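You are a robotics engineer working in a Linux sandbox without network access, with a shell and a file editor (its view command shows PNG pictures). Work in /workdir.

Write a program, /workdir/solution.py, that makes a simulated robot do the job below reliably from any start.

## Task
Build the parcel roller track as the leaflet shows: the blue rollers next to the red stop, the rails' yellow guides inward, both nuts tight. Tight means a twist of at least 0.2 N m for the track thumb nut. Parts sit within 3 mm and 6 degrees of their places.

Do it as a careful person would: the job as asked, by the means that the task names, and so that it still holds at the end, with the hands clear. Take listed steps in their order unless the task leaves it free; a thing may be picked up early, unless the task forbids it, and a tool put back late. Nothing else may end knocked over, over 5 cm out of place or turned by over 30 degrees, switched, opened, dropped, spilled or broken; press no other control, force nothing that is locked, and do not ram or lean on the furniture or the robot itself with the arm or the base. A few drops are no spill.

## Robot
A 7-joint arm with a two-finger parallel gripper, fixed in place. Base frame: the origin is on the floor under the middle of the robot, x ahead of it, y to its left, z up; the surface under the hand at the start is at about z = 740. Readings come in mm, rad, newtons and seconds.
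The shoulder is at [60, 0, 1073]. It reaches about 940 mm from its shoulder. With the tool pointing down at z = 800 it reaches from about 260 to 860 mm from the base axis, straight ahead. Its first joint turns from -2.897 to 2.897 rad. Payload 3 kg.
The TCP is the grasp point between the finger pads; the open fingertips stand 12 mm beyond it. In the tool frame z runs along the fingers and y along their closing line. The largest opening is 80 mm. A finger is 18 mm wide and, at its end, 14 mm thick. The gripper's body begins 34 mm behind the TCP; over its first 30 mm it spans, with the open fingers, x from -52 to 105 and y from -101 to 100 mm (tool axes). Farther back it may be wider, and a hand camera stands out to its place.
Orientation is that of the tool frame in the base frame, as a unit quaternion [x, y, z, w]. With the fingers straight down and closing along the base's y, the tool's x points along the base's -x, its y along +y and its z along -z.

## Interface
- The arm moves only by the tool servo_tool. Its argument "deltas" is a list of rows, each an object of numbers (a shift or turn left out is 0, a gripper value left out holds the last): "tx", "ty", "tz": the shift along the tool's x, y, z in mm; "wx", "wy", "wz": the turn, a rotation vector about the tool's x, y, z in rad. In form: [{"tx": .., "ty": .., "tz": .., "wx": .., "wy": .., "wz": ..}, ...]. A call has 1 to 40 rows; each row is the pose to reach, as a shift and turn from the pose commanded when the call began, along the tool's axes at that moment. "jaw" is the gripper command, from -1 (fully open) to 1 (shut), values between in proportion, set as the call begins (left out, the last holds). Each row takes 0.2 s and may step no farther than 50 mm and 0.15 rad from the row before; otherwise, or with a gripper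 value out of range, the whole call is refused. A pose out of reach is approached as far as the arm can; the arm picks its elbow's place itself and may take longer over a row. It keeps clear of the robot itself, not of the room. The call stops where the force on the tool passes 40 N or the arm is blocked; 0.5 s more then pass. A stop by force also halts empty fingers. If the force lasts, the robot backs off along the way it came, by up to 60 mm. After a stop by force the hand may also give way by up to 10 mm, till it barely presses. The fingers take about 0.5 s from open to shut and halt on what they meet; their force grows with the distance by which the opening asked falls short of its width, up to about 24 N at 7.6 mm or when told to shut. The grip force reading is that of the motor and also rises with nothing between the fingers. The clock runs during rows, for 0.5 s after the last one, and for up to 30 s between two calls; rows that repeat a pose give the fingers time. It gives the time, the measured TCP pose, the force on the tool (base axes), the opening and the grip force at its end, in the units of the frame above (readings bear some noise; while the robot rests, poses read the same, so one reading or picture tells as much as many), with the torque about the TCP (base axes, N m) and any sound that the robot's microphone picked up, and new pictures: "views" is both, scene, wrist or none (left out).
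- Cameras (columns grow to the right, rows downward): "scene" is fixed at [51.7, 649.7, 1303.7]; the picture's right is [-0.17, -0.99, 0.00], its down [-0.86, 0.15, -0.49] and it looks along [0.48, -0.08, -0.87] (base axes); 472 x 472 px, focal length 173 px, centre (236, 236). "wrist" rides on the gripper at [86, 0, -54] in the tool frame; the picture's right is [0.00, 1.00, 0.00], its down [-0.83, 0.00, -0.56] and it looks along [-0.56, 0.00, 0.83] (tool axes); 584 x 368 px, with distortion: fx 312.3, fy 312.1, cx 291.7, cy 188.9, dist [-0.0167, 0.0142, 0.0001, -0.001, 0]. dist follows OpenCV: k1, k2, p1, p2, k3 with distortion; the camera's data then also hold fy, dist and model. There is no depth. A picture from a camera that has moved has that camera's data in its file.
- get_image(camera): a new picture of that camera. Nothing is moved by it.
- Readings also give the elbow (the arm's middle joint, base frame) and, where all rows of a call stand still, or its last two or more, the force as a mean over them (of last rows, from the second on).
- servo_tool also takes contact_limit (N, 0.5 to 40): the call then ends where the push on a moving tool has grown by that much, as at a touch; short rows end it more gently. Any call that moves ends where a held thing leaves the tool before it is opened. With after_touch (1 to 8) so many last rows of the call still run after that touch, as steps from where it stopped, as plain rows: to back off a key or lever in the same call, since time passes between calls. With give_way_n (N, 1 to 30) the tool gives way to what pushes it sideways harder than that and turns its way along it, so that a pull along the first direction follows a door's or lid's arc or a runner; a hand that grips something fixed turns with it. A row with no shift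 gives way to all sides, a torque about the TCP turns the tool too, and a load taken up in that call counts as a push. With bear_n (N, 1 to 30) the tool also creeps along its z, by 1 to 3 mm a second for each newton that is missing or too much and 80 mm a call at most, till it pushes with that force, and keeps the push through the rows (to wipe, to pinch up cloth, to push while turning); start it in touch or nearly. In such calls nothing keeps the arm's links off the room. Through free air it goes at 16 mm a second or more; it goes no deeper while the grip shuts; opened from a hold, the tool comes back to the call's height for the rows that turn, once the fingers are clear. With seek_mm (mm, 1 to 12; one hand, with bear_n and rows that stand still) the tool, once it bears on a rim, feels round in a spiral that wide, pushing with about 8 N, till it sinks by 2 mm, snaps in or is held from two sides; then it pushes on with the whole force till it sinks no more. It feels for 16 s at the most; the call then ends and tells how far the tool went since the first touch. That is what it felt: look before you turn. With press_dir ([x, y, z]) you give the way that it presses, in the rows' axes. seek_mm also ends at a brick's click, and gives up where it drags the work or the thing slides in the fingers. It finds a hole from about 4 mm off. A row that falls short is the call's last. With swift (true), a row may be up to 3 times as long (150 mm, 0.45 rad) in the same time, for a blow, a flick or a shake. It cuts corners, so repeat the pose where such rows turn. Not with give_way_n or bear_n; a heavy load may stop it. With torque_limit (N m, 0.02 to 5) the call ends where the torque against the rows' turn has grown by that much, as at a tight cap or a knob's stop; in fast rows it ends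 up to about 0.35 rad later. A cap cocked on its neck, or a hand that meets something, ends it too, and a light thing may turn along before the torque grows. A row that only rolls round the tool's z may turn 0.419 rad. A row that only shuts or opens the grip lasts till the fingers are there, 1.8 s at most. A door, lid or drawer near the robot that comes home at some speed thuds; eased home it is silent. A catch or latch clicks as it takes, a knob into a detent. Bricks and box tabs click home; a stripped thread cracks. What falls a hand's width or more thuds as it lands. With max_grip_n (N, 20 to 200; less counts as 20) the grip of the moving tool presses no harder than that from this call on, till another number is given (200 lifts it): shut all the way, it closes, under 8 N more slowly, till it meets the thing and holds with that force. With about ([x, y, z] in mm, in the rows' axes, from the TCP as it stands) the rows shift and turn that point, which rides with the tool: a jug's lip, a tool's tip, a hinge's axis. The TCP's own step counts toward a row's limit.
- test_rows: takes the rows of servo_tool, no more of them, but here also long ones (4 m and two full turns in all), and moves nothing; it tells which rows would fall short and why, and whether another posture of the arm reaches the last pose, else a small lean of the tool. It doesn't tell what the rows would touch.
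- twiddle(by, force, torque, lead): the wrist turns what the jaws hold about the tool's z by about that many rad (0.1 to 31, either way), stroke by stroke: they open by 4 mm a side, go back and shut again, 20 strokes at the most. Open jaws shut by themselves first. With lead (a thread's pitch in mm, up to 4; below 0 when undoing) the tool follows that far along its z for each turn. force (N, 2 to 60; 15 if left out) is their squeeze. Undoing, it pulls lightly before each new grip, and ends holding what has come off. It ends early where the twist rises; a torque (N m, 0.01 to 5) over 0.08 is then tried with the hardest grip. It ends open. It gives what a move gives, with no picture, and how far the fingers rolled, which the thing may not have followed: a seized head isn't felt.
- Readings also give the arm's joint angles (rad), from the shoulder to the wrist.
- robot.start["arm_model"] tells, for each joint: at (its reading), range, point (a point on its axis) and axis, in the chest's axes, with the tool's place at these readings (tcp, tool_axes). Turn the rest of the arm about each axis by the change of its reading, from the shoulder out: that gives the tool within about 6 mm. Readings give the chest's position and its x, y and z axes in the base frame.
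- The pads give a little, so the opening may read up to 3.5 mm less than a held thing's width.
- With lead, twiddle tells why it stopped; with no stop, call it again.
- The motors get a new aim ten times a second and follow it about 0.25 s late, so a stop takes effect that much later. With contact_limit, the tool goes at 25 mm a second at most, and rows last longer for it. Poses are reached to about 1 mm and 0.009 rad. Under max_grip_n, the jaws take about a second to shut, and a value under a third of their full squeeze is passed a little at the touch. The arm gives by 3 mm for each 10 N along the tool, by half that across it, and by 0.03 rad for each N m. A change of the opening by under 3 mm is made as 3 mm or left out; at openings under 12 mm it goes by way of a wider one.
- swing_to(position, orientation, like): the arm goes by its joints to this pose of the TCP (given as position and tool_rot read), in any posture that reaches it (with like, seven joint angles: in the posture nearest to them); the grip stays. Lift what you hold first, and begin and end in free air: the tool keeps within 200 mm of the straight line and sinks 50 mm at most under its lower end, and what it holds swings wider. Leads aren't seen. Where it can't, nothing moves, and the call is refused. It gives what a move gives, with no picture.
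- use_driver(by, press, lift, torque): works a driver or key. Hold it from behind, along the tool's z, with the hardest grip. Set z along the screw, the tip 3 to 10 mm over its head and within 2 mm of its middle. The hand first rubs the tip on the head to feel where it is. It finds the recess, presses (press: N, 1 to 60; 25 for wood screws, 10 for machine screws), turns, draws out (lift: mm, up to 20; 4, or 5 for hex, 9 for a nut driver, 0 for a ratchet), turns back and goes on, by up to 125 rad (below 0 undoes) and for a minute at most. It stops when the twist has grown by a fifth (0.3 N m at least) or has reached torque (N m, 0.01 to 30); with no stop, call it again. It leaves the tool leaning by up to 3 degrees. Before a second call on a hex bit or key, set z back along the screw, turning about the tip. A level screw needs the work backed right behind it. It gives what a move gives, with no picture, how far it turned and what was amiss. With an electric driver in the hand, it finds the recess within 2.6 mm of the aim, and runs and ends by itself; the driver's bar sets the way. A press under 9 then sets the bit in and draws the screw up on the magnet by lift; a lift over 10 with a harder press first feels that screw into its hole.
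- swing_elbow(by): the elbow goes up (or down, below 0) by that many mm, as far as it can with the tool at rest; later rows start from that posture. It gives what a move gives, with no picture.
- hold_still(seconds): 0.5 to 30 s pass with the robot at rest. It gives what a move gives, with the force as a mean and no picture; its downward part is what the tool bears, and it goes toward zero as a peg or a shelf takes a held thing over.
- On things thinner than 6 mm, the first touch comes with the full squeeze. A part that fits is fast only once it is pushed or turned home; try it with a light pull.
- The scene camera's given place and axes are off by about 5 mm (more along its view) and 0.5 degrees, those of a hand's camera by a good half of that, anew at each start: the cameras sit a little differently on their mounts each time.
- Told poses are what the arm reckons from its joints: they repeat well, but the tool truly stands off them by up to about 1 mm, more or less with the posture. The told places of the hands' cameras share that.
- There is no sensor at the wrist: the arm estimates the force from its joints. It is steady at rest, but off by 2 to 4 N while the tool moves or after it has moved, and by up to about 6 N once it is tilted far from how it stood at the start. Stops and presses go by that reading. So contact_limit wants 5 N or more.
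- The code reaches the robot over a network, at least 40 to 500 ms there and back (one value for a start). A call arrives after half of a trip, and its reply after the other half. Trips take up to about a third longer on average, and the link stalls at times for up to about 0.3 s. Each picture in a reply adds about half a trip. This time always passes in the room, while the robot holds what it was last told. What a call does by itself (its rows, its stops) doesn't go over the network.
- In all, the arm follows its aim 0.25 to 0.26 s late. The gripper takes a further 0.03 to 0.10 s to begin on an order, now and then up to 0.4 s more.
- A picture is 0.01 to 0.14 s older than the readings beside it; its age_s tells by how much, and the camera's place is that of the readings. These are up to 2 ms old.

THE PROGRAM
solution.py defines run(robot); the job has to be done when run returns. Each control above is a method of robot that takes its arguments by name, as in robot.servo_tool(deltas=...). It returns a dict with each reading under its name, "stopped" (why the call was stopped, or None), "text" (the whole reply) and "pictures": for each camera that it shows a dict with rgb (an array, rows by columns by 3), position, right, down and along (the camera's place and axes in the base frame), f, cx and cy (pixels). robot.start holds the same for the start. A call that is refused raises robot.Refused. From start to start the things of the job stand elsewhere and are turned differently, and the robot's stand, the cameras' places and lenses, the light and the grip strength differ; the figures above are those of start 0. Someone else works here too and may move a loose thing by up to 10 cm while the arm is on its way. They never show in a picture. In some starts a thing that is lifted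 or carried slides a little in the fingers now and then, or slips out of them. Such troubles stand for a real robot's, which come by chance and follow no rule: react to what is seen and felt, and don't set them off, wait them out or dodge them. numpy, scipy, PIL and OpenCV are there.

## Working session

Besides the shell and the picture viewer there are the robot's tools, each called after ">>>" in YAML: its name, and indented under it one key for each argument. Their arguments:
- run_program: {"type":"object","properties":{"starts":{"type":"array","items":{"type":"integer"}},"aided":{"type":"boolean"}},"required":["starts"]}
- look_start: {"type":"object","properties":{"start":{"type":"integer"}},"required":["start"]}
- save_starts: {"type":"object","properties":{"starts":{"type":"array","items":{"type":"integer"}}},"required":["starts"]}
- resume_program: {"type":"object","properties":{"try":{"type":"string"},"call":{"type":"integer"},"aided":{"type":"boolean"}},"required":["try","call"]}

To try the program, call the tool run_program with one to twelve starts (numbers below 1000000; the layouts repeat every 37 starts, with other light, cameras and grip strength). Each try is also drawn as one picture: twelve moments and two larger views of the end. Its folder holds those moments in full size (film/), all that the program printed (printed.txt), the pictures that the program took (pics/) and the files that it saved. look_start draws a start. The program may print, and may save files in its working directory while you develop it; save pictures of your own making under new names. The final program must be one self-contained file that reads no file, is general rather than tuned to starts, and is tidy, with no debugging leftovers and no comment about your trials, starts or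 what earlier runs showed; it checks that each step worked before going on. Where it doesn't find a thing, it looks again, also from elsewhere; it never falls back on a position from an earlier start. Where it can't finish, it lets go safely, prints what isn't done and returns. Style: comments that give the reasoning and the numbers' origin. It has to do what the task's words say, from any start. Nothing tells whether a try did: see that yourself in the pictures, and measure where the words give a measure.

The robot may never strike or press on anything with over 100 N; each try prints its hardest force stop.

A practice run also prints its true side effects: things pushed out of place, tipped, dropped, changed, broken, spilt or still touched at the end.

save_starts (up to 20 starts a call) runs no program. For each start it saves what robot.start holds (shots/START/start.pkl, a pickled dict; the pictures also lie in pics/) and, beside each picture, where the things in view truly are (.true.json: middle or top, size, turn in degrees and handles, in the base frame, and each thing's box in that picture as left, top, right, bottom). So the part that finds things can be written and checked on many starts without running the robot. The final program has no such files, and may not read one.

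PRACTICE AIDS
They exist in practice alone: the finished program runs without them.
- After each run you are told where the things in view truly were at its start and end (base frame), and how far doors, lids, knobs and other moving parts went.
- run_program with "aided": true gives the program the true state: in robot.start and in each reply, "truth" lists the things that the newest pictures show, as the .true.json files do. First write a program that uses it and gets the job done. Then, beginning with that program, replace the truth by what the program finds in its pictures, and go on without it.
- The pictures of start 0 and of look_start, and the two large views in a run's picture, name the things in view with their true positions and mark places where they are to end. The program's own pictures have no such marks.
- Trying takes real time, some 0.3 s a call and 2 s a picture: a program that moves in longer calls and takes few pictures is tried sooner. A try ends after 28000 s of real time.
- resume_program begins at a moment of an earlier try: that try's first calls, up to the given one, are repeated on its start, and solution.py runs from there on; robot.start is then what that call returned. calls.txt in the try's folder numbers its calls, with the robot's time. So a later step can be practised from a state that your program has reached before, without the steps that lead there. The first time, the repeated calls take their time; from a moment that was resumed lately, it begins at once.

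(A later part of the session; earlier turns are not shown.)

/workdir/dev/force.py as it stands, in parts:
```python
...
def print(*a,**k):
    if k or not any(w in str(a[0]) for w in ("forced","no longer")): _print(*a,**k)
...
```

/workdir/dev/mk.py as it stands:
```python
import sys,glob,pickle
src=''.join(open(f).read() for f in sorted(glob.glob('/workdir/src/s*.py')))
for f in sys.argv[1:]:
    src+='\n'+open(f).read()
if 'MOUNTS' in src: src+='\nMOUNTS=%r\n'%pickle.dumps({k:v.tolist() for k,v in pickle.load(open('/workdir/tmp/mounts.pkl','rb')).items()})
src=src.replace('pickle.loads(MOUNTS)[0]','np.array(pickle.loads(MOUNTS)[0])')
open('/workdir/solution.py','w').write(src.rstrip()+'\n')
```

```bash
cd /workdir && sed -n 1785,2053p solution.py
```

```text
# ---------------------------------------------------------------- the job

# The twist, in N m, that counts as tight after each minute of turning; the 6.4 turns take three. The arm
# may read up to 0.2 more than the nut gets, but weak fingers slip a little before it reads 0.4.
TWISTS = (0.4, 0.4, 0.4, 0.4, 0.4, 0.36, 0.33, 0.3)


class Fitter:
    """Takes parts from the table and puts them into their seats."""

    def __init__(self, arm, bench):
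        self.arm, self.bench, self.planner = arm, bench, Planner(arm, bench)
        self.grip = self.origin = None    # how the held part was taken, and where it was then

    def pick(self, part, grip):
        arm, bench = self.arm, self.bench
        before = part.middle
        self.planner.tried.append(part.pose @ grip.pose)
        bench.travel(backed(part.pose @ grip.pose, HOVER), opening=grip.opening, picture=True)
        # Someone may have moved it, or put a block beside it, while the arm was on its way.
        view, part.score = bench.view(), 0
        gone = bench.review(view)
        bench.scan(view, [BLOCK] if part.kind is BLOCK else [], before, 150)
        if part.score == 0 and not part.sure and part not in gone:
            gone.insert(0, part)
        for other in gone:
            bench.seek_anew(other)
        if gone or room_to_pick(part, grip, bench.obstacles(part)) < 0.5:
            raise Trouble("things are no longer where they were")
        tool = part.pose @ grip.pose
        arm.move(backed(tool, 16))
        arm.settle(backed(tool, 16), 0.7)
        met = arm.go(tool, contact_limit=7) and norm((arm.pose - tool)[:3, 3]) > 2
        if not met:
            arm.jaws(0)
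        if met or not grip.width - grip.give < arm.width < grip.width + 2:
            self.let_go(grip.opening)
            bench.seek_anew(part)
            raise Trouble("the fingers did not get hold of the part")
        # The pads centre the part and square it; along their faces it stays as it stood.
        drift = inverse(arm.pose) @ tool
        bench.hold = pose_of(drift[:3, 3] * (1, 0, 1), turn(turn_vector(drift[:3, :3]) * Y)) @ inverse(grip.pose)
        bench.held, arm.gripping = part, arm.width
        self.grip, self.origin = grip, part.pose
        bench.loose.remove(part)
        # Out of the frame it is lifted gently at first. No part weighs over 5 N; more means that it is caught.
        if bench.frame.distance(part.skin).min() < 20 and arm.go(shifted(arm.pose, Z * 10), contact_limit=12):
            self.let_go(grip.opening)
            bench.find_frame_again()
            bench.hunt(part.kind, part.middle)
            raise Trouble("the part is caught on something")

    def let_go(self, opening):
        """Opens the jaws and draws the fingers back along their length."""
        self.bench.held = None
        self.arm.jaws(opening)
        self.arm.go(backed(self.arm.pose, HOVER), picture=True)

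    def check_hold(self, view):
        """Fits the part as it sits in the fingers, where it may have slid down. Returns False
        if it has twisted there: then it doesn't fit, and the jaws are no longer as wide as they were."""
        bench, part, tool = self.bench, self.bench.held, self.arm.pose
        bench.screened(view, *bench.bodies())
        closing = tool[:3, 1]
        axes = np.c_[unit(np.cross(closing, Z)), closing, np.cross(unit(np.cross(closing, Z)), closing)]
        # A small part's distance from the camera is too vague to tell a shift along the pads from a slide.
        spread = (0.04 if part.kind.radius < 30 else 1, 0.1, 2, 0.003, 0.03, 0.006)
        best, surest = None, 0.45
        for slide in (0, 2.5, 5, 8, 12):
            guess = shifted(tool @ bench.hold, -Z * slide)
            pivot = apply(inverse(guess), tool[:3, 3])
            pose = fit([view], part.shape, guess, spread, pivot, axes, (6, 4, 3, 2, 1.5, 1))
            support = view.support(part.shape, pose)[0]
            if support > surest + 0.05:
                best, surest = pose, support
            if surest > 0.75:
                break
        if best is not None:
            bench.hold = inverse(tool) @ best
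        return best is not None or abs(self.arm.width - self.arm.gripping) < 1

    def check_frame(self, view):
        """Fits the frame in the same picture as the part, so that the arm's own error drops out.
        Returns whether it is there."""
        bench, frame = self.bench, self.bench.frame
        pivot = bench.local(self.arm.pose[:3, 3])
        pose = fit([bench.screened(view, frame)], frame.shape, frame.pose, (1, 1, 0.03, 0, 0, 0.0005), pivot)
        support = view.support(frame.shape, pose)[0]
        if support > 0.6:
            frame.pose = pose
        return support > 0.45

    def insert(self, seat, place):
        """Lowers the held part into its seat."""
        arm, bench = self.arm, self.bench

        def tool_at(height):
            return shifted(bench.frame.pose @ place @ inverse(bench.hold), Z * height)

        bench.travel(*self.planner.detour(tool_at(seat.entry + 8)), tool_at(seat.entry + 8), picture=True)
        for attempt in range(4):
            view = bench.view()
            if not self.check_hold(view):
                raise Trouble("the part has twisted in the fingers")
            if not self.check_frame(view) and attempt == 0:
                bench.find_frame_again()
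                bench.travel(tool_at(seat.entry + 8), picture=True)
                continue
            arm.settle(tool_at(seat.entry + 2), 0.35 if seat.kind in (RAIL, NUT) else 0.55)
            home = tool_at(seat.thread)[2, 3]
            if arm.sink(home + 2.5, contact_limit=10):        # it has met a rim: feel round for the way in
                arm.servo([arm.pose] * 5, bear_n=10, seek_mm=3, press_dir=list(-arm.pose[2, :3]))
            reached = arm.press(home - 2)
            if reached < home + 2.5:      # on a rim it would stand at least 5 higher
                return
            arm.go(shifted(arm.pose, Z * (seat.entry + 8)))   # by itself, since the tool springs back as it comes free
            arm.move(tool_at(seat.entry + 8), picture=True)
        raise Trouble("the part does not go into its seat")

    def put_down(self, target):
        """Sets the held part down, and looks how it has come to rest."""
        arm, bench, part, grip = self.arm, self.bench, self.bench.held, self.grip
        bench.travel(shifted(target @ inverse(bench.hold), Z * 15), picture=True)
        self.check_hold(bench.view())
        # The grip stays as planned, since there may be just room for that; only a slide is made up for.
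        tool = target @ grip.pose
        sunk = Part(part.kind, target).bottom - Part(part.kind, tool @ bench.hold).bottom
        arm.move(shifted(tool, Z * (sunk + 4)))
        arm.press(tool[2, 3] + max(sunk, 0))
        self.let_go(grip.opening)
        bench.hunt(part.kind, apply(target, part.kind.middle))

    def draw(self, target):
        """Slides the held part along, and looks where it lies."""
        part = self.bench.held
        self.arm.go(target @ self.grip.pose, stride=5, contact_limit=10)
        self.let_go(self.grip.opening)
        self.bench.hunt(part.kind, apply(target, part.kind.middle))

    def inspect(self, seat):
        """Looks whether the part just released sits in its seat. The tilt of a long one shows only from the side."""
        bench, kind = self.bench, seat.kind
        views = [bench.view()]
        part = Part(kind, bench.frame.pose @ shifted(seat.pose, Z * seat.thread))
        if kind is not BLOCK:
            across = heading(part.pose[:3, 1 if kind is RAIL else 0]) - self.arm.bearing(part.middle)
            views.append(bench.look(part.middle, 150 + kind.radius / 2, wrapped(across, np.pi) / DEG))
        for look_again in (False, True):
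            if look_again:                # the frame stands loose, and may have been pushed
                bench.find_frame_again()
            views = [bench.screened(view) for view in views]
            part = refined(views, Part(kind, bench.frame.pose @ shifted(seat.pose, Z * seat.thread)), 1.5, new=False)
            if part.score < 0.6:
                part = polished(views, part, new=False)
            if part.score > 0.45 and seat.admit(part, bench.frame):
                return
        bench.hunt(kind, part.middle)

    def advance(self, seat):
        """Does the next thing that brings a part nearer to this seat."""
        bench, planner = self.bench, self.planner
        bench.limber()
        parts = [part for part in bench.loose if part.kind is seat.kind]
        if not parts:
            bench.survey()
            bench.hunt(seat.kind, bench.frame.middle)
            if seat.kind in bench.missing():
                raise GiveUp(f"no {seat.kind.name} is to be found")
            return
        for part in parts:
            if seat.admit(part, bench.frame):         # it has fallen right into place
                bench.loose.remove(part)
                return
        # What has fallen on or against the frame goes first, before it is built in.
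        fallen = [part for part in parts if bench.frame.distance(part.skin).min() < 15]
        for group in [fallen, [part for part in parts if part not in fallen]]:
            if plan := planner.to_seat(group, seat):
                part, grip, target = plan
                place = inverse(bench.frame.pose) @ target
                self.pick(part, grip)
                self.insert(seat, place)
                self.let_go(grip.opening)
                self.inspect(seat)
                return
            for part in group:
                if plan := planner.to_draw(part):
                    self.pick(*plan[:2])
                    self.draw(plan[2])
                    return
                if plan := planner.to_table(part):
                    self.pick(*plan[:2])
                    self.put_down(plan[2])
                    return
        for part in parts:                # perhaps it does not lie as it seemed to
            bench.seek_anew(part)
        raise Trouble("the fingers find no way to take the part")

    def tighten(self, seat):
        """Runs a nut down its stud until the twist is reached, and looks that it has come down to the rail."""
        arm, bench = self.arm, self.bench

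        def tool_at(yaw):                 # the pads on the upper 12 mm, which is the head
            return pose_of(apply(bench.frame.pose @ seat.pose, Z * (31 + seat.thread)), facing(yaw))

        bench.travel(backed(tool_at(arm.bearing(seat.part.middle)), 25), opening=38)
        for enough in TWISTS:
            arm.settle(tool_at(arm.split(arm.pose)[6]), 0.5)
            rolled, twist = arm.screw(0.5)
            seat.thread = max(0, seat.thread - rolled / (2 * np.pi))
            if twist >= enough:
                break
        self.let_go(40)
        bench.find_frame_again()          # the strokes make it creep by up to 3 mm
        seat.thread, seat.part = 0, None
        self.inspect(seat)
        seat.tight = twist >= enough and bool(seat.part) and seat.thread < 2.5

    def fill(self, seat):
        arm, bench = self.arm, self.bench
        for _ in range(16):
            try:
                if bench.held:            # something went wrong on the way: start afresh
                    self.put_down(self.origin)
                elif seat.part:
                    self.tighten(seat)
                else:
                    self.advance(seat)
            except Slipped as trouble:
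                print(f"{seat.name}: {trouble}")
                part, bench.held = bench.held, None
                place = apply(arm.pose @ bench.hold, part.kind.middle)
                bench.hunt(part.kind, place)
            except Trouble as trouble:
                print(f"{seat.name}: {trouble}")
            if seat.done:
                return
        raise GiveUp(f"{seat.name}: too many tries")

    def withdraw(self):
        """Puts back what the hand still holds, and lifts it well clear of everything."""
        arm, bench = self.arm, self.bench
        try:
            if bench.held:
                self.put_down(self.origin)
        except Trouble as trouble:
            print(f"Putting the part back: {trouble}")
        if bench.held and arm.gripping:   # let it down where it is, till it touches
            arm.gripping = 0.0
            arm.sink(TABLE + 14, contact_limit=7)
            self.let_go(self.grip.opening)
        arm.go(shifted(arm.pose, Z * max(0, TABLE + 220 - arm.pose[2, 3])))


def run(robot):
    seats = leaflet_steps()
    arm = Arm(robot)
    bench = Bench(arm, seats)
    fitter = Fitter(arm, bench)
    try:
        bench.find_frame()
        bench.find_leaflet()
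        bench.survey()
        for seat in seats:
            fitter.fill(seat)
    except (GiveUp, robot.Refused) as reason:
        print(f"Stopping: {reason}")
    fitter.withdraw()
    undone = [seat.name for seat in seats if not seat.done]
    print("Not done: " + "; ".join(undone) if undone else "The track is built and both nuts are tight.")
```

```bash
cd /workdir && python dev/mk.py dev/devlog.py && tail -15 solution.py | head -5
```

```text
import time, pickle
def _fmt(x):
    if isinstance(x,np.ndarray): return '['+' '.join(f'{v:.2f}' for v in x.ravel())+']'
    if isinstance(x,(float,np.floating)): return f'{x:.2f}'
    if isinstance(x,(list,tuple)): return '('+' '.join(map(_fmt,x))+')'
```

>>> run_program:
  starts: [649291,283881]

```text
start 649291: the program ran to its end; ended at 1040 s after 316 calls; force stops 0; side effects: none; picture: runs/037_start649291/film.png
truly, at the start (base frame, mm): track frame middle [339.0, 615.0, 769.0], turned -47.0 degrees; bearing block middle [288.0, 324.0, 751.0], turned -50.0 degrees; bearing block middle [360.0, 214.0, 751.0], turned -40.0 degrees; bearing block middle [328.0, 290.0, 751.0], turned -72.0 degrees; bearing block middle [395.0, 342.0, 751.0], turned -51.0 degrees; bearing block middle [419.0, 273.0, 751.0], turned -45.0 degrees; bearing block middle [442.0, 238.0, 751.0], turned -42.0 degrees; bearing block middle [513.0, 456.0, 751.0], turned -14.0 degrees; bearing block middle [416.0, 394.0, 751.0], turned -47.0 degrees; bearing block middle [487.0, 352.0, 751.0], turned -78.0 degrees; bearing block middle [467.0, 386.0, 751.0], turned -34.0 degrees; steel roller middle [76.0, 691.0, 759.0], turned 58.0 degrees; steel roller middle [105.0, 738.0, 759.0], turned 58.0 degrees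; steel roller middle [165.0, 833.0, 759.0], turned 58.0 degrees; blue brake roller middle [46.0, 643.0, 759.0], turned 58.0 degrees; blue brake roller middle [135.0, 786.0, 759.0], turned 58.0 degrees
truly, at the end (base frame, mm): track frame middle [338.0, 615.0, 769.0], turned -47.0 degrees; bearing block middle [351.0, 695.0, 771.0], turned -47.0 degrees; bearing block middle [419.0, 622.0, 771.0], turned -47.0 degrees; bearing block middle [385.0, 658.0, 771.0], turned -47.0 degrees; bearing block middle [317.0, 731.0, 771.0], turned 133.0 degrees; steel roller middle [338.0, 614.0, 777.0], turned -47.0 degrees; steel roller middle [305.0, 651.0, 777.0], turned -47.0 degrees; steel roller middle [270.0, 688.0, 777.0], turned -47.0 degrees; blue brake roller middle [373.0, 578.0, 777.0], turned -47.0 degrees; blue brake roller middle [406.0, 542.0, 777.0], turned -47.0 degrees; guide rail middle [286.0, 566.0, 793.0], turned 133.0 degrees; guide rail middle [391.0, 664.0, 793.0], turned -47.0 degrees; red end stop middle [427.0, 520.0, 777.0], turned 133.0 degrees; track thumb nut middle [279.0, 560.0, 802.0], turned -30.0 degrees; track thumb nut middle [397.0, 669.0, 802.0], turned -51.0 degrees; ribbed board middle [106.0, 739.0, 745.0], turned -32.0 degrees
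block at 0 in the far wall: things are no longer where they were
The track is built and both nuts are tight.

start 283881: the program ran to its end; ended at 1231 s after 414 calls; force stops 0; side effects: none; picture: runs/037_start283881/film.png
truly, at the start (base frame, mm): track frame middle [349.0, 577.0, 769.0], turned -37.0 degrees; bearing block middle [339.0, 282.0, 751.0], turned -40.0 degrees; bearing block middle [381.0, 252.0, 751.0], turned -23.0 degrees; bearing block middle [432.0, 235.0, 751.0], turned -15.0 degrees; bearing block middle [405.0, 349.0, 751.0], turned -75.0 degrees; bearing block middle [410.0, 284.0, 751.0], turned -57.0 degrees; bearing block middle [552.0, 302.0, 751.0], turned -73.0 degrees; bearing block middle [436.0, 391.0, 751.0], turned -43.0 degrees; bearing block middle [366.0, 320.0, 751.0], turned -54.0 degrees; bearing block middle [525.0, 266.0, 751.0], turned -71.0 degrees; bearing block middle [463.0, 436.0, 751.0], turned -41.0 degrees; steel roller middle [124.0, 718.0, 759.0], turned 50.0 degrees; steel roller middle [160.0, 760.0, 759.0], turned 50.0 degrees; steel roller middle [233.0, 846.0, 759.0], turned 50.0 degrees; blue brake roller middle [88.0, 675.0, 759.0], turned 50.0 degrees; blue brake roller middle [196.0, 803.0, 759.0], turned 50.0 degrees
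truly, at the end (base frame, mm): track frame middle [349.0, 577.0, 769.0], turned -37.0 degrees; bearing block middle [348.0, 658.0, 771.0], turned -37.0 degrees; bearing block middle [427.0, 597.0, 771.0], turned -37.0 degrees; bearing block middle [387.0, 627.0, 771.0], turned -37.0 degrees; bearing block middle [308.0, 688.0, 771.0], turned -37.0 degrees; steel roller middle [349.0, 576.0, 777.0], turned -37.0 degrees; steel roller middle [308.0, 607.0, 777.0], turned -37.0 degrees; steel roller middle [270.0, 636.0, 777.0], turned 143.0 degrees; blue brake roller middle [389.0, 546.0, 777.0], turned -37.0 degrees; guide rail middle [393.0, 633.0, 793.0], turned -37.0 degrees; guide rail middle [306.0, 519.0, 793.0], turned 142.0 degrees; red end stop middle [451.0, 498.0, 777.0], turned -37.0 degrees; track thumb nut middle [300.0, 513.0, 802.0], turned 23.0 degrees; track thumb nut middle [397.0, 640.0, 802.0], turned -57.0 degrees; ribbed board middle [160.0, 761.0, 745.0], turned -40.0 degrees; track leaflet middle [578.0, 739.0, 873.0], turned -35.0 degrees
steel roller at -100: things are no longer where they were
near nut: the part does not go into its seat
The track is built and both nuts are tight.
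```

```bash
cd /workdir && cp dev/final_v1.py solution.py; ls runs/037_start283881 | grep -v pkl; grep -n "nut" runs/037_start283881/log.txt | head; awk '/far nut|near nut/{f=1} f' runs/037_start283881/log.txt | cut -c1-260 | head -120
```

```text
calls.txt
film
film.png
log.txt
pics
printed.txt
solution.py
7:  new nut [217.40 55.52 14.39] up [0.00 0.00 1.00] 0.89 ((0.89 1.00 0.00 1.00))
8:  new nut [212.64 0.23 14.39] up [0.00 0.00 1.00] 0.87 ((0.87 1.00 0.00 1.00))
26:survey Counter({'block': 10, 'steel roller': 3, 'nut': 2, 'rail': 2, 'blue roller': 2, 'stop': 1})
216:far nut 547.40 79
235:near nut 936.40 82
258:[p93][p94][p95]  hunt nut 0 [211.11 1.71 18.02] 84
259:  new nut [211.86 1.01 15.54] up [-0.00 0.00 1.00] 0.82 ((0.78 1.00 0.09 1.00) (0.85 1.00 0.00 1.00) (0.83 1.00 0.00 1.00))
far nut 547.40 79
  plan cost 0.68 [217.23 57.64 13.87] -> [0.00 80.00 46.00] width 27 leans (0 0) yaws (-15 -9) room 10.28 12.00 81
[p79]  hover [0.55 -1.29 0.00] 1.39 ()
  shut None 25.70 [-0.18 -0.31 0.30]
[p80]  in hand [-0.41 -0.00 1.49] [0.06 1.25 -0.00] 0.70
  frame [0.90 -0.14 -0.01] 0.09 0.65
  press 1.06 [1.90 -0.30 3.00]
  down [0.85 0.79 -0.94] [3.20 1.90 1.10]
[p81][p82]  inspect 0.82 ((0.87 1.35 0.00 1.00) (0.82 1.27 0.27 1.00))
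  off seat [0.06 0.14 5.46] 0.67
  twiddle 17.80 7  [397.50 641.60 818.60] ()
  twiddle 18.85 7  [397.40 641.60 817.50] ()
  twiddle 1.48 3 it turns too hard, or the strokes slip, at about 0.30 N m [398.10 641.40 819.00] ()
  twiddle 16.75 6  [398.80 640.80 818.40] ()
  twiddle 15.71 6  [399.10 640.60 820.50] ()
  twiddle 3.19 4 it turns too hard, or the strokes slip, at about 0.40 N m [397.80 642.00 819.30] ()
[p83][p84]  frame again 0.44 [-0.12 0.92 0.00] 0.18
[p85][p86]  inspect 0.78 ((0.84 1.35 0.01 0.84) (0.73 1.27 0.18 0.84))
  off seat [-0.22 0.06 -0.73] 1.02
near nut 936.40 82
  plan cost 0.89 [213.08 0.66 13.88] -> [-0.00 -80.00 46.00] width 27 leans (0 0) yaws (76 -12) room 12.00 12.00 83
[p87]  hover [-1.56 1.84 0.00] 1.42 ()
  shut None 25.70 [0.27 0.03 0.00]
[p88]  in hand [0.11 -0.05 -0.27] [-0.10 -0.37 -0.00] 0.62
  frame [-0.51 -0.41 -0.04] -0.07 0.69
  press 4.54 [0.70 -0.30 7.20]
  down [0.41 0.57 0.74] [1.80 2.30 -3.10]
[p89]  in hand [0.41 0.02 -0.28] [-0.04 -1.18 -0.00] 0.62
  frame [-0.73 -0.00 -0.03] -0.12 0.63
  press 4.79 [0.20 -4.20 10.00]
  down [0.19 -0.32 2.89] [1.60 -0.80 -0.50]
[p90]  in hand [-0.05 -0.02 0.07] [-0.02 0.13 -0.00] 0.61
  frame [-0.30 0.23 -0.04] 0.09 0.66
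  press 4.70 [0.30 -3.90 11.30]
  down [-0.00 -0.29 2.70] [1.90 -1.30 2.80]
[p91]  in hand [-0.00 0.01 0.02] [0.01 -0.03 0.00] 0.63
  frame [1.08 -0.11 -0.03] 0.03 0.74
  press 4.75 [-0.70 -4.50 11.60]
  down [-0.00 0.24 2.75] [1.00 -1.60 3.50]
  TROUBLE the part does not go into its seat
[p92]  in hand [-0.28 -0.01 1.53] [0.00 0.77 -0.00] 0.58
  press 0.40 [1.00 -0.40 0.90]
[p93][p94][p95]  hunt nut 0 [211.11 1.71 18.02] 84
  new nut [211.86 1.01 15.54] up [-0.00 0.00 1.00] 0.82 ((0.78 1.00 0.09 1.00) (0.85 1.00 0.00 1.00) (0.83 1.00 0.00 1.00))
  plan cost 1.85 [211.86 1.01 15.54] -> [-0.00 -80.00 46.00] width 27 leans (0 0) yaws (-59 -12) room 9.55 12.00 91
[p96]  hover [-0.22 -0.01 0.00] 1.69 ()
  shut None 25.50 [0.36 0.15 0.43]
[p97]  in hand [-0.24 0.03 0.47] [0.06 0.82 -0.00] 0.78
  frame [0.03 -0.26 -0.03] -0.02 0.67
  press 1.65 [0.10 -1.20 4.00]
  down [-0.34 -0.19 -0.35] [1.30 -1.00 0.80]
[p98][p99]  inspect 0.85 ((0.82 1.35 0.03 1.00) (0.89 1.35 0.05 1.00))
  off seat [-0.01 0.27 5.34] 0.37
  twiddle 18.15 7  [300.80 513.60 818.10] ()
  twiddle 15.71 6  [299.90 513.50 817.00] ()
  twiddle 6.35 5 it turns too hard, or the strokes slip, at about 0.43 N m [299.70 514.30 817.70] ()
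[p100][p101]  frame again 0.66 [-0.03 -1.33 0.00] 0.02
[p102][p103]  inspect 0.90 ((0.93 1.35 0.00 0.85) (0.87 1.35 0.05 0.85))
  off seat [-0.11 0.10 -0.54] 1.58
```

```bash
cd /workdir && sed -n 290,318p runs/035_start283881/calls.txt | tr '\n' ';'; echo; sed -n 260,300p runs/036_start649291/calls.txt | tr '\n' ';'; echo; sed -n 1395,1424p dev/final_v1.py
```

```text
290 559.0 s servo_tool;291 560.2 s servo_tool;292 564.6 s servo_tool;293 568.7 s servo_tool;294 569.6 s servo_tool;295 570.4 s servo_tool;296 571.1 s servo_tool;297 571.9 s servo_tool;298 572.7 s servo_tool;299 573.4 s servo_tool;300 635.3 s twiddle;301 636.1 s servo_tool;302 709.1 s twiddle;303 709.9 s servo_tool;304 713.1 s servo_tool;305 714.6 s servo_tool;306 715.5 s servo_tool;307 751.9 s twiddle;308 752.7 s servo_tool;309 753.6 s servo_tool;310 756.4 s servo_tool;311 760.2 s servo_tool;312 763.2 s servo_tool;313 768.4 s servo_tool;314 769.4 s servo_tool;315 770.6 s servo_tool;316 771.5 s servo_tool;317 775.7 s servo_tool;318 776.6 s servo_tool;
260 582.9 s servo_tool;261 589.0 s servo_tool;262 591.4 s servo_tool;263 592.5 s servo_tool;264 593.5 s servo_tool;265 594.5 s servo_tool;266 595.5 s servo_tool;267 596.5 s servo_tool;268 597.5 s servo_tool;269 599.1 s servo_tool;270 600.1 s servo_tool;271 601.1 s servo_tool;272 602.3 s servo_tool;273 603.5 s servo_tool;274 608.2 s servo_tool;275 617.7 s servo_tool;276 618.9 s servo_tool;277 620.4 s servo_tool;278 621.6 s servo_tool;279 626.8 s servo_tool;280 628.0 s servo_tool;281 629.0 s servo_tool;282 630.0 s servo_tool;283 631.2 s servo_tool;284 632.5 s servo_tool;285 633.5 s servo_tool;286 635.4 s servo_tool;287 636.6 s servo_tool;288 641.4 s servo_tool;289 645.6 s servo_tool;290 646.6 s servo_tool;291 647.6 s servo_tool;292 648.6 s servo_tool;293 649.6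 s servo_tool;294 650.6 s servo_tool;295 711.5 s twiddle;296 712.7 s servo_tool;297 713.7 s servo_tool;298 714.7 s servo_tool;299 775.4 s twiddle;300 776.4 s servo_tool;
    def travel(self, *goals, **options):
        """Through the goals, 8 mm clear of all that is on the way, but no higher: a part that slips
        out then doesn't bounce far. Things that aren't of the kit, like the scanner, are under 30 tall."""
        arm = self.arm
        load = hand_shape(round(max(arm.width, options.get("opening", 0)))).skin
        if self.held:
            load = np.vstack([load, apply(self.hold, self.held.shape.skin)])
        unseen = 62 if STOP in self.missing() else 30
        tops = cv2.dilate(np.maximum(self.relief(), TABLE + unseen), np.ones((5, 5))) + 8
        way = [arm.pose] + [arm.within_reach(pose) for pose in arm.through(goals, 25)]
        loads = (apply(pose, load) for pose in way)
        heights = [pose[2, 3] + max(0, (tops[cells(each)] - each[:, 2]).max()) for pose, each in zip(way, loads)]
        # Without dips; up a row early and down a row late, because the arm cuts corners.
        heights = np.minimum(np.maximum.accumulate(heights), np.maximum.accumulate(heights[::-1])[::-1])
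        way = [shifted(pose, Z * (height - pose[2, 3])) for pose, height in zip(way, maximum_filter(heights, 3))]
        arm.move(way[0], *way, way[-1], goals[-1], stride=30, **options)

    def limber(self):
        """Mends the arm's posture if its third joint has strayed. The upper arm stands
        upright with the tool 530 out and 40 under the shoulder, which is clear of everything."""
        arm = self.arm
        if abs(arm.reply["joint angles"][2]) > 1 and not self.held:
            yaw = np.clip(arm.bearing(arm.pose[:3, 3]), -90 * DEG, 90 * DEG)
            with suppress(Trouble):
                self.travel(pose_of(arm.shoulder + level(yaw) * 530 - Z * 40, facing(yaw)))
            if arm.pose[2, 3] > TABLE + 250:
                arm.untwist()

    # ---- looking
```

```bash
cd /workdir && cat > solution.py <<'E'
def run(robot):
    for k in ("time_s","position","tool_rot","contact_force","moment","width","joint angles","stopped"):
        print(k, robot.start.get(k))
    print(robot.start["text"][:900])
E
```

```text
(no output)
```

>>> resume_program:
  try: "036_start649291"
  call: 220

```text
start 649291: the program ran to its end; ended at 518 s after 0 calls; force stops 1, the hardest at 40 N; side effects: track stop is still touched; picture: runs/038_start649291/film.png
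truly, at the start (base frame, mm): track frame middle [339.0, 615.0, 769.0], turned -47.0 degrees; bearing block middle [288.0, 324.0, 751.0], turned -50.0 degrees; bearing block middle [360.0, 214.0, 751.0], turned -40.0 degrees; bearing block middle [328.0, 290.0, 751.0], turned -72.0 degrees; bearing block middle [395.0, 342.0, 751.0], turned -51.0 degrees; bearing block middle [419.0, 273.0, 751.0], turned -45.0 degrees; bearing block middle [442.0, 238.0, 751.0], turned -42.0 degrees; bearing block middle [513.0, 456.0, 751.0], turned -14.0 degrees; bearing block middle [416.0, 394.0, 751.0], turned -47.0 degrees; bearing block middle [487.0, 352.0, 751.0], turned -78.0 degrees; bearing block middle [467.0, 386.0, 751.0], turned -34.0 degrees; steel roller middle [76.0, 691.0, 759.0], turned 58.0 degrees; steel roller middle [105.0, 738.0, 759.0], turned 58.0 degrees; steel roller middle [165.0, 833.0, 759.0], turned 58.0 degrees; blue brake roller middle [46.0, 643.0, 759.0], turned 58.0 degrees; blue brake roller middle [135.0, 786.0, 759.0], turned 58.0 degrees
truly, at the end (base frame, mm): track frame middle [339.0, 615.0, 769.0], turned -47.0 degrees; bearing block middle [360.0, 499.0, 771.0], turned -47.0 degrees; bearing block middle [420.0, 623.0, 771.0], turned -47.0 degrees; bearing block middle [326.0, 535.0, 771.0], turned -47.0 degrees; bearing block middle [386.0, 659.0, 771.0], turned -47.0 degrees; bearing block middle [352.0, 695.0, 771.0], turned -47.0 degrees; steel roller middle [339.0, 616.0, 777.0], turned -47.0 degrees; steel roller middle [305.0, 652.0, 777.0], turned -47.0 degrees; steel roller middle [270.0, 689.0, 777.0], turned -47.0 degrees; blue brake roller middle [373.0, 578.0, 777.0], turned -47.0 degrees; blue brake roller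 middle [407.0, 542.0, 777.0], turned -47.0 degrees; guide rail middle [162.0, 428.0, 751.0], turned -44.0 degrees; red end stop middle [427.0, 520.0, 800.0], turned 133.0 degrees; track thumb nut middle [545.0, 507.0, 756.0], turned -6.0 degrees; track thumb nut middle [638.0, 403.0, 756.0], turned -32.0 degrees; track leaflet middle [515.0, 831.0, 873.0], turned -44.0 degrees
time_s 518.1
position [426.8, 520.0, 836.0]
tool_rot [-0.365, 0.931, -0.002, -0.001]
contact_force [2.1, -0.4, -2.0]
moment [0.0, -0.02, -0.16]
width 13.2
joint angles [0.859, 0.59, 0.103, 1.874, -0.094, 0.686, 0.271]
stopped None
time_s: 518.1
position: [426.8, 520.0, 836.0]
tool_rot: [-0.365, 0.931, -0.002, -0.001]
contact_force: [2.1, -0.4, -2.0]
moment: [0.0, -0.02, -0.16]
width: 13.2
grasp_force: 36.9
joint angles: [0.859, 0.59, 0.103, 1.874, -0.094, 0.686, 0.271]
elbow: [213.1, 189.9, 1289.9]
joints allow a turn about the tool's z of: [2.443, -4.363]
chest position: [0.0, 0.1, 1073.0]
chest axes: [[1.0, 0.0, 0.0], [0.0, 1.0, 0.0], [0.0, 0.0, 1.0]]
stops so far: 1, the hardest at 40 N
```

>>> resume_program:
  try: "035_start283881"
  call: 303

```text
start 283881: the program ran to its end; ended at 710 s after 0 calls; force stops 0; side effects: track rail is still touched; track nut is still touched; picture: runs/039_start283881/film.png
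truly, at the start (base frame, mm): track frame middle [349.0, 577.0, 769.0], turned -37.0 degrees; bearing block middle [339.0, 282.0, 751.0], turned -40.0 degrees; bearing block middle [381.0, 252.0, 751.0], turned -23.0 degrees; bearing block middle [432.0, 235.0, 751.0], turned -15.0 degrees; bearing block middle [405.0, 349.0, 751.0], turned -75.0 degrees; bearing block middle [410.0, 284.0, 751.0], turned -57.0 degrees; bearing block middle [552.0, 302.0, 751.0], turned -73.0 degrees; bearing block middle [436.0, 391.0, 751.0], turned -43.0 degrees; bearing block middle [366.0, 320.0, 751.0], turned -54.0 degrees; bearing block middle [525.0, 266.0, 751.0], turned -71.0 degrees; bearing block middle [463.0, 436.0, 751.0], turned -41.0 degrees; steel roller middle [124.0, 718.0, 759.0], turned 50.0 degrees; steel roller middle [160.0, 760.0, 759.0], turned 50.0 degrees; steel roller middle [233.0, 846.0, 759.0], turned 50.0 degrees; blue brake roller middle [88.0, 675.0, 759.0], turned 50.0 degrees; blue brake roller middle [196.0, 803.0, 759.0], turned 50.0 degrees
truly, at the end (base frame, mm): track frame middle [349.0, 577.0, 769.0], turned -37.0 degrees; bearing block middle [231.0, 586.0, 771.0], turned -37.0 degrees; steel roller middle [349.0, 578.0, 777.0], turned -37.0 degrees; steel roller middle [310.0, 607.0, 777.0], turned -37.0 degrees; steel roller middle [269.0, 637.0, 777.0], turned 143.0 degrees; blue brake roller middle [390.0, 548.0, 777.0], turned -37.0 degrees; guide rail middle [394.0, 635.0, 794.0], turned -37.0 degrees; guide rail middle [306.0, 519.0, 793.0], turned 143.0 degrees; red end stop middle [453.0, 499.0, 777.0], turned -37.0 degrees; track thumb nut middle [397.0, 641.0, 803.0], turned 38.0 degrees; track leaflet middle [578.0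, 739.0, 873.0], turned -35.0 degrees; ribbed board middle [161.0, 762.0, 745.0], turned -40.0 degrees
time_s 709.9
position [393.9, 636.0, 817.4]
tool_rot [0.883, -0.47, -0.005, 0.014]
contact_force [-6.3, -14.3, 0.6]
moment [-0.29, 0.52, 0.27]
width 38.4
joint angles [0.754, 0.92, 0.436, 1.415, -0.422, 0.93, -0.862]
stopped None
time_s: 709.9
position: [393.9, 636.0, 817.4]
tool_rot: [0.883, -0.47, -0.005, 0.014]
contact_force: [-6.3, -14.3, 0.6]
moment: [-0.29, 0.52, 0.27]
width: 38.4
grasp_force: 25.6
joint angles: [0.754, 0.92, 0.436, 1.415, -0.422, 0.93, -0.862]
elbow: [253.2, 227.8, 1205.0]
joints allow a turn about the tool's z of: [3.491, -2.967]
chest position: [-0.3, -0.3, 1073.0]
chest axes: [[1.0, 0.0, 0.0002], [0.0, 1.0, 0.0003], [-0.0002, -0.0003, 1.0]]
```

>>> resume_program:
  try: "036_start649291"
  call: 219

```text
start 649291: the program ran to its end; ended at 514 s after 0 calls; force stops 1, the hardest at 40 N; side effects: track stop is still touched; picture: runs/040_start649291/film.png
truly, at the start (base frame, mm): track frame middle [339.0, 615.0, 769.0], turned -47.0 degrees; bearing block middle [288.0, 324.0, 751.0], turned -50.0 degrees; bearing block middle [360.0, 214.0, 751.0], turned -40.0 degrees; bearing block middle [328.0, 290.0, 751.0], turned -72.0 degrees; bearing block middle [395.0, 342.0, 751.0], turned -51.0 degrees; bearing block middle [419.0, 273.0, 751.0], turned -45.0 degrees; bearing block middle [442.0, 238.0, 751.0], turned -42.0 degrees; bearing block middle [513.0, 456.0, 751.0], turned -14.0 degrees; bearing block middle [416.0, 394.0, 751.0], turned -47.0 degrees; bearing block middle [487.0, 352.0, 751.0], turned -78.0 degrees; bearing block middle [467.0, 386.0, 751.0], turned -34.0 degrees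; steel roller middle [76.0, 691.0, 759.0], turned 58.0 degrees; steel roller middle [105.0, 738.0, 759.0], turned 58.0 degrees; steel roller middle [165.0, 833.0, 759.0], turned 58.0 degrees; blue brake roller middle [46.0, 643.0, 759.0], turned 58.0 degrees; blue brake roller middle [135.0, 786.0, 759.0], turned 58.0 degrees
truly, at the end (base frame, mm): track frame middle [339.0, 615.0, 769.0], turned -47.0 degrees; steel roller middle [339.0, 616.0, 777.0], turned -47.0 degrees; steel roller middle [305.0, 652.0, 777.0], turned -47.0 degrees; steel roller middle [270.0, 689.0, 777.0], turned -47.0 degrees; blue brake roller middle [373.0, 578.0, 777.0], turned -47.0 degrees; blue brake roller middle [407.0, 542.0, 777.0], turned -47.0 degrees; guide rail middle [162.0, 428.0, 751.0], turned -44.0 degrees; guide rail middle [270.0, 455.0, 751.0], turned -40.0 degrees; red end stop middle [554.0, 386.0, 772.0], turned 49.0 degrees; track thumb nut middle [545.0, 507.0, 756.0], turned -6.0 degrees; track thumb nut middle [638.0, 403.0, 756.0], turned -32.0 degrees; battery cover middle [654.0, 265.0, 746.0], turned -45.0 degrees; hand scanner middle [564.0, 140.0, 751.0], turned -43.0 degrees; hand scanner middle [628.0, 76.0, 751.0], turned -46.0 degrees; hand scanner middle [692.0, 13.0, 751.0], turned -44.0 degrees; charging cradle middle [868.0, 90.0, 762.0], turned -45.0 degrees
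time_s 513.5
position [553.9, 385.3, 800.8]
tool_rot [0.348, 0.938, 0.001, -0.003]
contact_force [0.2, 0.0, -0.2]
moment [0.1, -0.25, -0.13]
width 13.4
joint angles [0.853, 0.648, -0.195, 1.902, 0.216, 0.613, 1.23]
stopped None
time_s: 513.5
position: [553.9, 385.3, 800.8]
tool_rot: [0.348, 0.938, 0.001, -0.003]
contact_force: [0.2, 0.0, -0.2]
mean force: [0.15, 0.04, -0.27]
moment: [0.1, -0.25, -0.13]
width: 13.4
grasp_force: 36.8
joint angles: [0.853, 0.648, -0.195, 1.902, 0.216, 0.613, 1.23]
elbow: [240.0, 182.2, 1276.1]
joints allow a turn about the tool's z of: [1.222, -5.585]
chest position: [0.0, 0.1, 1073.0]
chest axes: [[1.0, 0.0, 0.0], [0.0, 1.0, 0.0], [0.0, 0.0, 1.0]]
stops so far: 1, the hardest at 40 N
```

>>> resume_program:
  try: "035_start283881"
  call: 302

```text
start 283881: the program ran to its end; ended at 709 s after 0 calls; force stops 0; side effects: track rail is still touched; track nut is still touched; picture: runs/041_start283881/film.png
truly, at the start (base frame, mm): track frame middle [349.0, 577.0, 769.0], turned -37.0 degrees; bearing block middle [339.0, 282.0, 751.0], turned -40.0 degrees; bearing block middle [381.0, 252.0, 751.0], turned -23.0 degrees; bearing block middle [432.0, 235.0, 751.0], turned -15.0 degrees; bearing block middle [405.0, 349.0, 751.0], turned -75.0 degrees; bearing block middle [410.0, 284.0, 751.0], turned -57.0 degrees; bearing block middle [552.0, 302.0, 751.0], turned -73.0 degrees; bearing block middle [436.0, 391.0, 751.0], turned -43.0 degrees; bearing block middle [366.0, 320.0, 751.0], turned -54.0 degrees; bearing block middle [525.0, 266.0, 751.0], turned -71.0 degrees; bearing block middle [463.0, 436.0, 751.0], turned -41.0 degrees; steel roller middle [124.0, 718.0, 759.0], turned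 50.0 degrees; steel roller middle [160.0, 760.0, 759.0], turned 50.0 degrees; steel roller middle [233.0, 846.0, 759.0], turned 50.0 degrees; blue brake roller middle [88.0, 675.0, 759.0], turned 50.0 degrees; blue brake roller middle [196.0, 803.0, 759.0], turned 50.0 degrees
truly, at the end (base frame, mm): track frame middle [349.0, 577.0, 769.0], turned -37.0 degrees; bearing block middle [231.0, 586.0, 771.0], turned -37.0 degrees; steel roller middle [349.0, 578.0, 777.0], turned -37.0 degrees; steel roller middle [310.0, 607.0, 777.0], turned -37.0 degrees; steel roller middle [269.0, 637.0, 777.0], turned 143.0 degrees; blue brake roller middle [390.0, 548.0, 777.0], turned -37.0 degrees; guide rail middle [394.0, 635.0, 794.0], turned -37.0 degrees; guide rail middle [306.0, 519.0, 793.0], turned 143.0 degrees; red end stop middle [453.0, 499.0, 777.0], turned -37.0 degrees; track thumb nut middle [397.0, 641.0, 803.0], turned 38.0 degrees; track leaflet middle [578.0, 739.0, 873.0], turned -35.0 degrees; ribbed board middle [161.0, 762.0, 745.0], turned -40.0 degrees
time_s 709.1
position [393.8, 636.0, 817.5]
tool_rot [0.881, -0.473, -0.011, 0.016]
contact_force [1.5, -0.2, -1.3]
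moment [-0.03, 0.12, -0.02]
width 38.7
joint angles [0.747, 0.922, 0.443, 1.415, -0.412, 0.934, -0.864]
stopped the grip shut on nothing
time_s: 709.1
position: [393.8, 636.0, 817.5]
tool_rot: [0.881, -0.473, -0.011, 0.016]
contact_force: [1.5, -0.2, -1.3]
mean force: [1.86, -0.4, -0.99]
moment: [-0.03, 0.12, -0.02]
width: 38.7
grasp_force: 15.7
joint angles: [0.747, 0.922, 0.443, 1.415, -0.412, 0.934, -0.864]
elbow: [254.1, 227.1, 1204.9]
chest position: [-0.1, 0.0, 1073.0]
chest axes: [[1.0, 0.0, 0.0], [0.0, 1.0, 0.0], [0.0, 0.0, 1.0]]
fingers rolled: 12.566
strokes: 5
stopped: the grip shut on nothing
```

```bash
cd /workdir && sed -n 262,386p dev/final_v1.py; sed -n 1276,1326p dev/final_v1.py
```

```text
WALL_TOP = 30.0                           # heights above the table
BOSS_TOP = 42.0
STATIONS = (-100, -50, 0, 50, 100)        # of the pockets, along the frame
POCKET_Y, PIN_Y, PIN_X, SOCKET_X = 64.0, 80.0, 125.0, 129.5


def frame_shape():
    """x points to the end with the socket; the wall with the label is the one at -y."""
    shape = Shape(5)
    shape.solid((-140.2, 140.2), (-88, 88), (0, 6))
    for side in (-1, 1):
        wall = (side * 53.4, side * 88)
        shape.solid((-140.2, 140.2), wall, (0, WALL_TOP))
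        shape.rectangle((-140.2, 140.2), wall, WALL_TOP)
        shape.line((-140.2, wall[0], 6), (140.2, wall[0], 6))
        for x in STATIONS:
            shape.hollow((x - 11.2, x + 11.2), (side * POCKET_Y - 7.2, side * POCKET_Y + 7.2), (20, WALL_TOP))
        for x, top in ((-PIN_X, 53), (0, 58), (PIN_X, 53)):
            shape.drums.append((np.array([x, side * PIN_Y, (WALL_TOP + BOSS_TOP) / 2]), 6, 6))
            shape.drums.append((np.array([x, side * PIN_Y, (BOSS_TOP + top) / 2]), 3, (top - BOSS_TOP) / 2))
    shape.solid((SOCKET_X - 10.4, SOCKET_X + 10.4), (-34.5, 34.5), (0, 28))
    shape.rectangle((SOCKET_X - 10.4, SOCKET_X + 10.4), (-34.5, 34.5), 28)
    shape.hollow((SOCKET_X - 8.4, SOCKET_X + 8.4), (-31.4, 31.4), (6, 28))
    return shape


def block_shape():
    """20 x 12 x 22 with a chamfered slot for the axle."""
    shape = Shape(1.6)
    shape.chamfer(10, 6, (1.2, 0), 1.2)
    shape.solid((-10, 10), (-6, 6), (1.2, 14))
    profile = [(10, 1.2), (10, 22), (5.25, 22), (3.35, 19), (3.35, 14)]
    profile += [(-x, z) for x, z in reversed(profile)]
    for x, z in profile[1:-1]:
        shape.line((x, -6, z), (x, 6, z))
    for side in (-1, 1):
        shape.path([(x, side * 6, z) for x, z in profile])
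        shape.solid((side * 3.35, side * 10), (-6, 6), (1.2, 19))
        shape.solid((side * 5.25, side * 10), (-6, 6), (1.2, 22))
    return shape


def roller_shape():
    """The origin is its middle and z its axis."""
    shape = Shape(3)
    for radius, half in ((13, 48.1), (12.7, 50.1), (2.9, 68.8)):      # tube, black end caps, axle
        shape.drum(radius, (-half, half))
    return shape


def stop_shape():
    """Only the chamfers tell its foot from its top and its sides."""
    shape = Shape(2)
    shape.chamfer(7, 30, (1.6, 0), 1.6)
    shape.solid((-7, 7), (-30, 30), (1.6, 61.4))
    shape.chamfer(7, 30, (61.4, 62.2), 1.6)
    for x, y in product((-7, 7), (-30, 30)):
        shape.line((x, y, 1.6), (x, y, 61.4))
    return shape


def rail_shape():
    """The origin is under the middle hole; the yellow guide stands on the plate's edge at -y."""
    shape = Shape(4)
    shape.solid((-135, 135), (-25, 9), (0, 4))
    shape.solid((-135, 135), (-25, -21.1), (0, 21.6))
    shape.rectangle((-135, 135), (-21.1, 9), 4)
    shape.rectangle((-135, 135), (-25, -21.1), 21.6)
    # The plate's rim mirrors what is round it. Its lower edges are set in, so that they count only from below.
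    shape.rectangle((-134.5, 134.5), (-24.5, 8.5), 0)
    for x, y in product((-135, 135), (-25, -21.1)):
        shape.line((x, y, 4), (x, y, 21.6))
    for x, z in product((-PIN_X, 0, PIN_X), (0, 4)):
        shape.circle(np.array([x, 0, z]), 3.6)
    return shape


def nut_shape():
    shape = Shape(2)
    shape.drum(8.9, (0, 20.7))
    shape.drum(13.7, (20.7, 30.6))
    return shape


def leaflet_shape():
    """An A3 board; y runs up it and z points out of its face."""
    shape = Shape(8)
    shape.solid((-210, 210), (-3, 297), (-5, 0))
    shape.rectangle((-210, 210), (0, 297), 0)
    return shape


def finger_shape(opening, margin=0.0):
    """Both fingers in the tool frame: 18 wide and 14 thick at the pads, then flaring to 27."""
    shape = Shape(4)
    for side in (-1, 1):
        for inner, outer, z in ((0, 14, (-6, 12)), (8, 19, (-12, -6)), (11, 24, (-18, -12)), (13, 27, (-34, -18))):
            shape.solid((-9 - margin, 9 + margin),
                        side * (opening / 2 + np.array([inner - margin, outer + margin])),
                        (z[0], z[1] + margin))
    return shape


def pad_shape():
    """The borders of the black pads on the fully open fingers, in the tool frame."""
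    shape = Shape(0.5)
    for side in (-1, 1):
        shape.line((9, side * 49.2, -5), (9, side * 49.2, 7))
        shape.line((7, side * 48.2, -6), (-7, side * 48.2, -6))
        shape.line((7.5, side * 41, 10.5), (7.5, side * 48, 10.5))
    return shape


@cache
def hand_shape(opening):
    shape = finger_shape(opening)
    shape.solid((-21, 21), (-100, 100), (-46, -36))           # the palm: it touches things 37 behind the TCP
    shape.solid((-32, 32), (-104, 104), (-130, -46))
    shape.solid((-53, -28), (-19, 19), (-82, -43))            # a box on one side
    shape.solid((28, 111), (-20, 20), (-100, -45))            # the camera on the other
    shape.drum(55, (-300, -100))                              # the wrist
    return shape


UPRIGHT = np.eye(3)


class Seat:
    """Where a part belongs, in the frame's coordinates."""

    def __init__(self, name, kind, place, entry, axes=UPRIGHT):
        self.name, self.kind, self.pose = name, kind, pose_of(place, axes)
        self.entry = entry                # from how far above that it may meet something
        self.thread = THREAD if kind is NUT else 0.0  # how far it still has to be screwed down
        self.part = None
        self.tight = kind is not NUT

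    @property
    def done(self):
        return bool(self.part) and self.tight

    def admit(self, part, frame):
        """Counts a part as seated if it sits here; a little stricter than the task's 3 mm and 6 degrees."""
        kind, off = self.kind, inverse(frame.pose @ self.pose) @ part.pose
        shift = apply(off, kind.middle) - kind.middle
        thread = np.clip(shift[2], 0, THREAD) if kind is NUT else 0.0
        if kind.shape.boxes:
            angle = min(turn_between(off, twin) for twin in twins(kind))
        else:                             # round parts may have any spin
            angle = min(angle_between(off[:3, 2], twin[:3, 2]) for twin in twins(kind))
        # A nut that stands upright this close to the stud's axis can only be on the stud.
        if norm((shift - Z * thread) * (0.3, 0.3, 1) if kind is NUT else shift) < 2.5 and angle < 5 * DEG:
            self.part, self.thread = part, thread
        return self.part is part


def leaflet_steps():
    """The seats in the leaflet's order. Within a step the middle comes first: there the choice of grips
    is smallest, and no steel roller has to pass over another. The near rail goes on last, because
    it would be in the palm's way when the other is taken from beside the frame."""
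    walls = (("far", 1), ("near", -1))
    seats = [Seat(f"block at {x} in the {wall} wall", BLOCK, (x, side * POCKET_Y, 20), 10)
             for wall, side in walls for x in sorted(STATIONS, key=abs)]
    seats += [Seat(f"{kind.name} at {x}", kind, (x, 0, 37), 8, LEVEL)
              for kind, stations in ((STEEL, (0, -50, -100)), (BLUE, (50, 100))) for x in stations]
    seats += [Seat("red stop", STOP, (SOCKET_X, 0, 6), 22)]
    seats += [Seat(f"{wall} rail", RAIL, (0, side * PIN_Y, BOSS_TOP), 16, turn(Z * (1 - side) * np.pi / 2))
              for wall, side in walls]
    return seats + [Seat(f"{wall} nut", NUT, (0, side * PIN_Y, BOSS_TOP + 4), 12) for wall, side in walls]


# ---------------------------------------------------------------- what is where

CELL = 5.0                                # of the maps of the table
GRID = np.dstack([*np.mgrid[-1000:1000:CELL, -1000:1000:CELL], np.full((400, 400), TABLE)])
```

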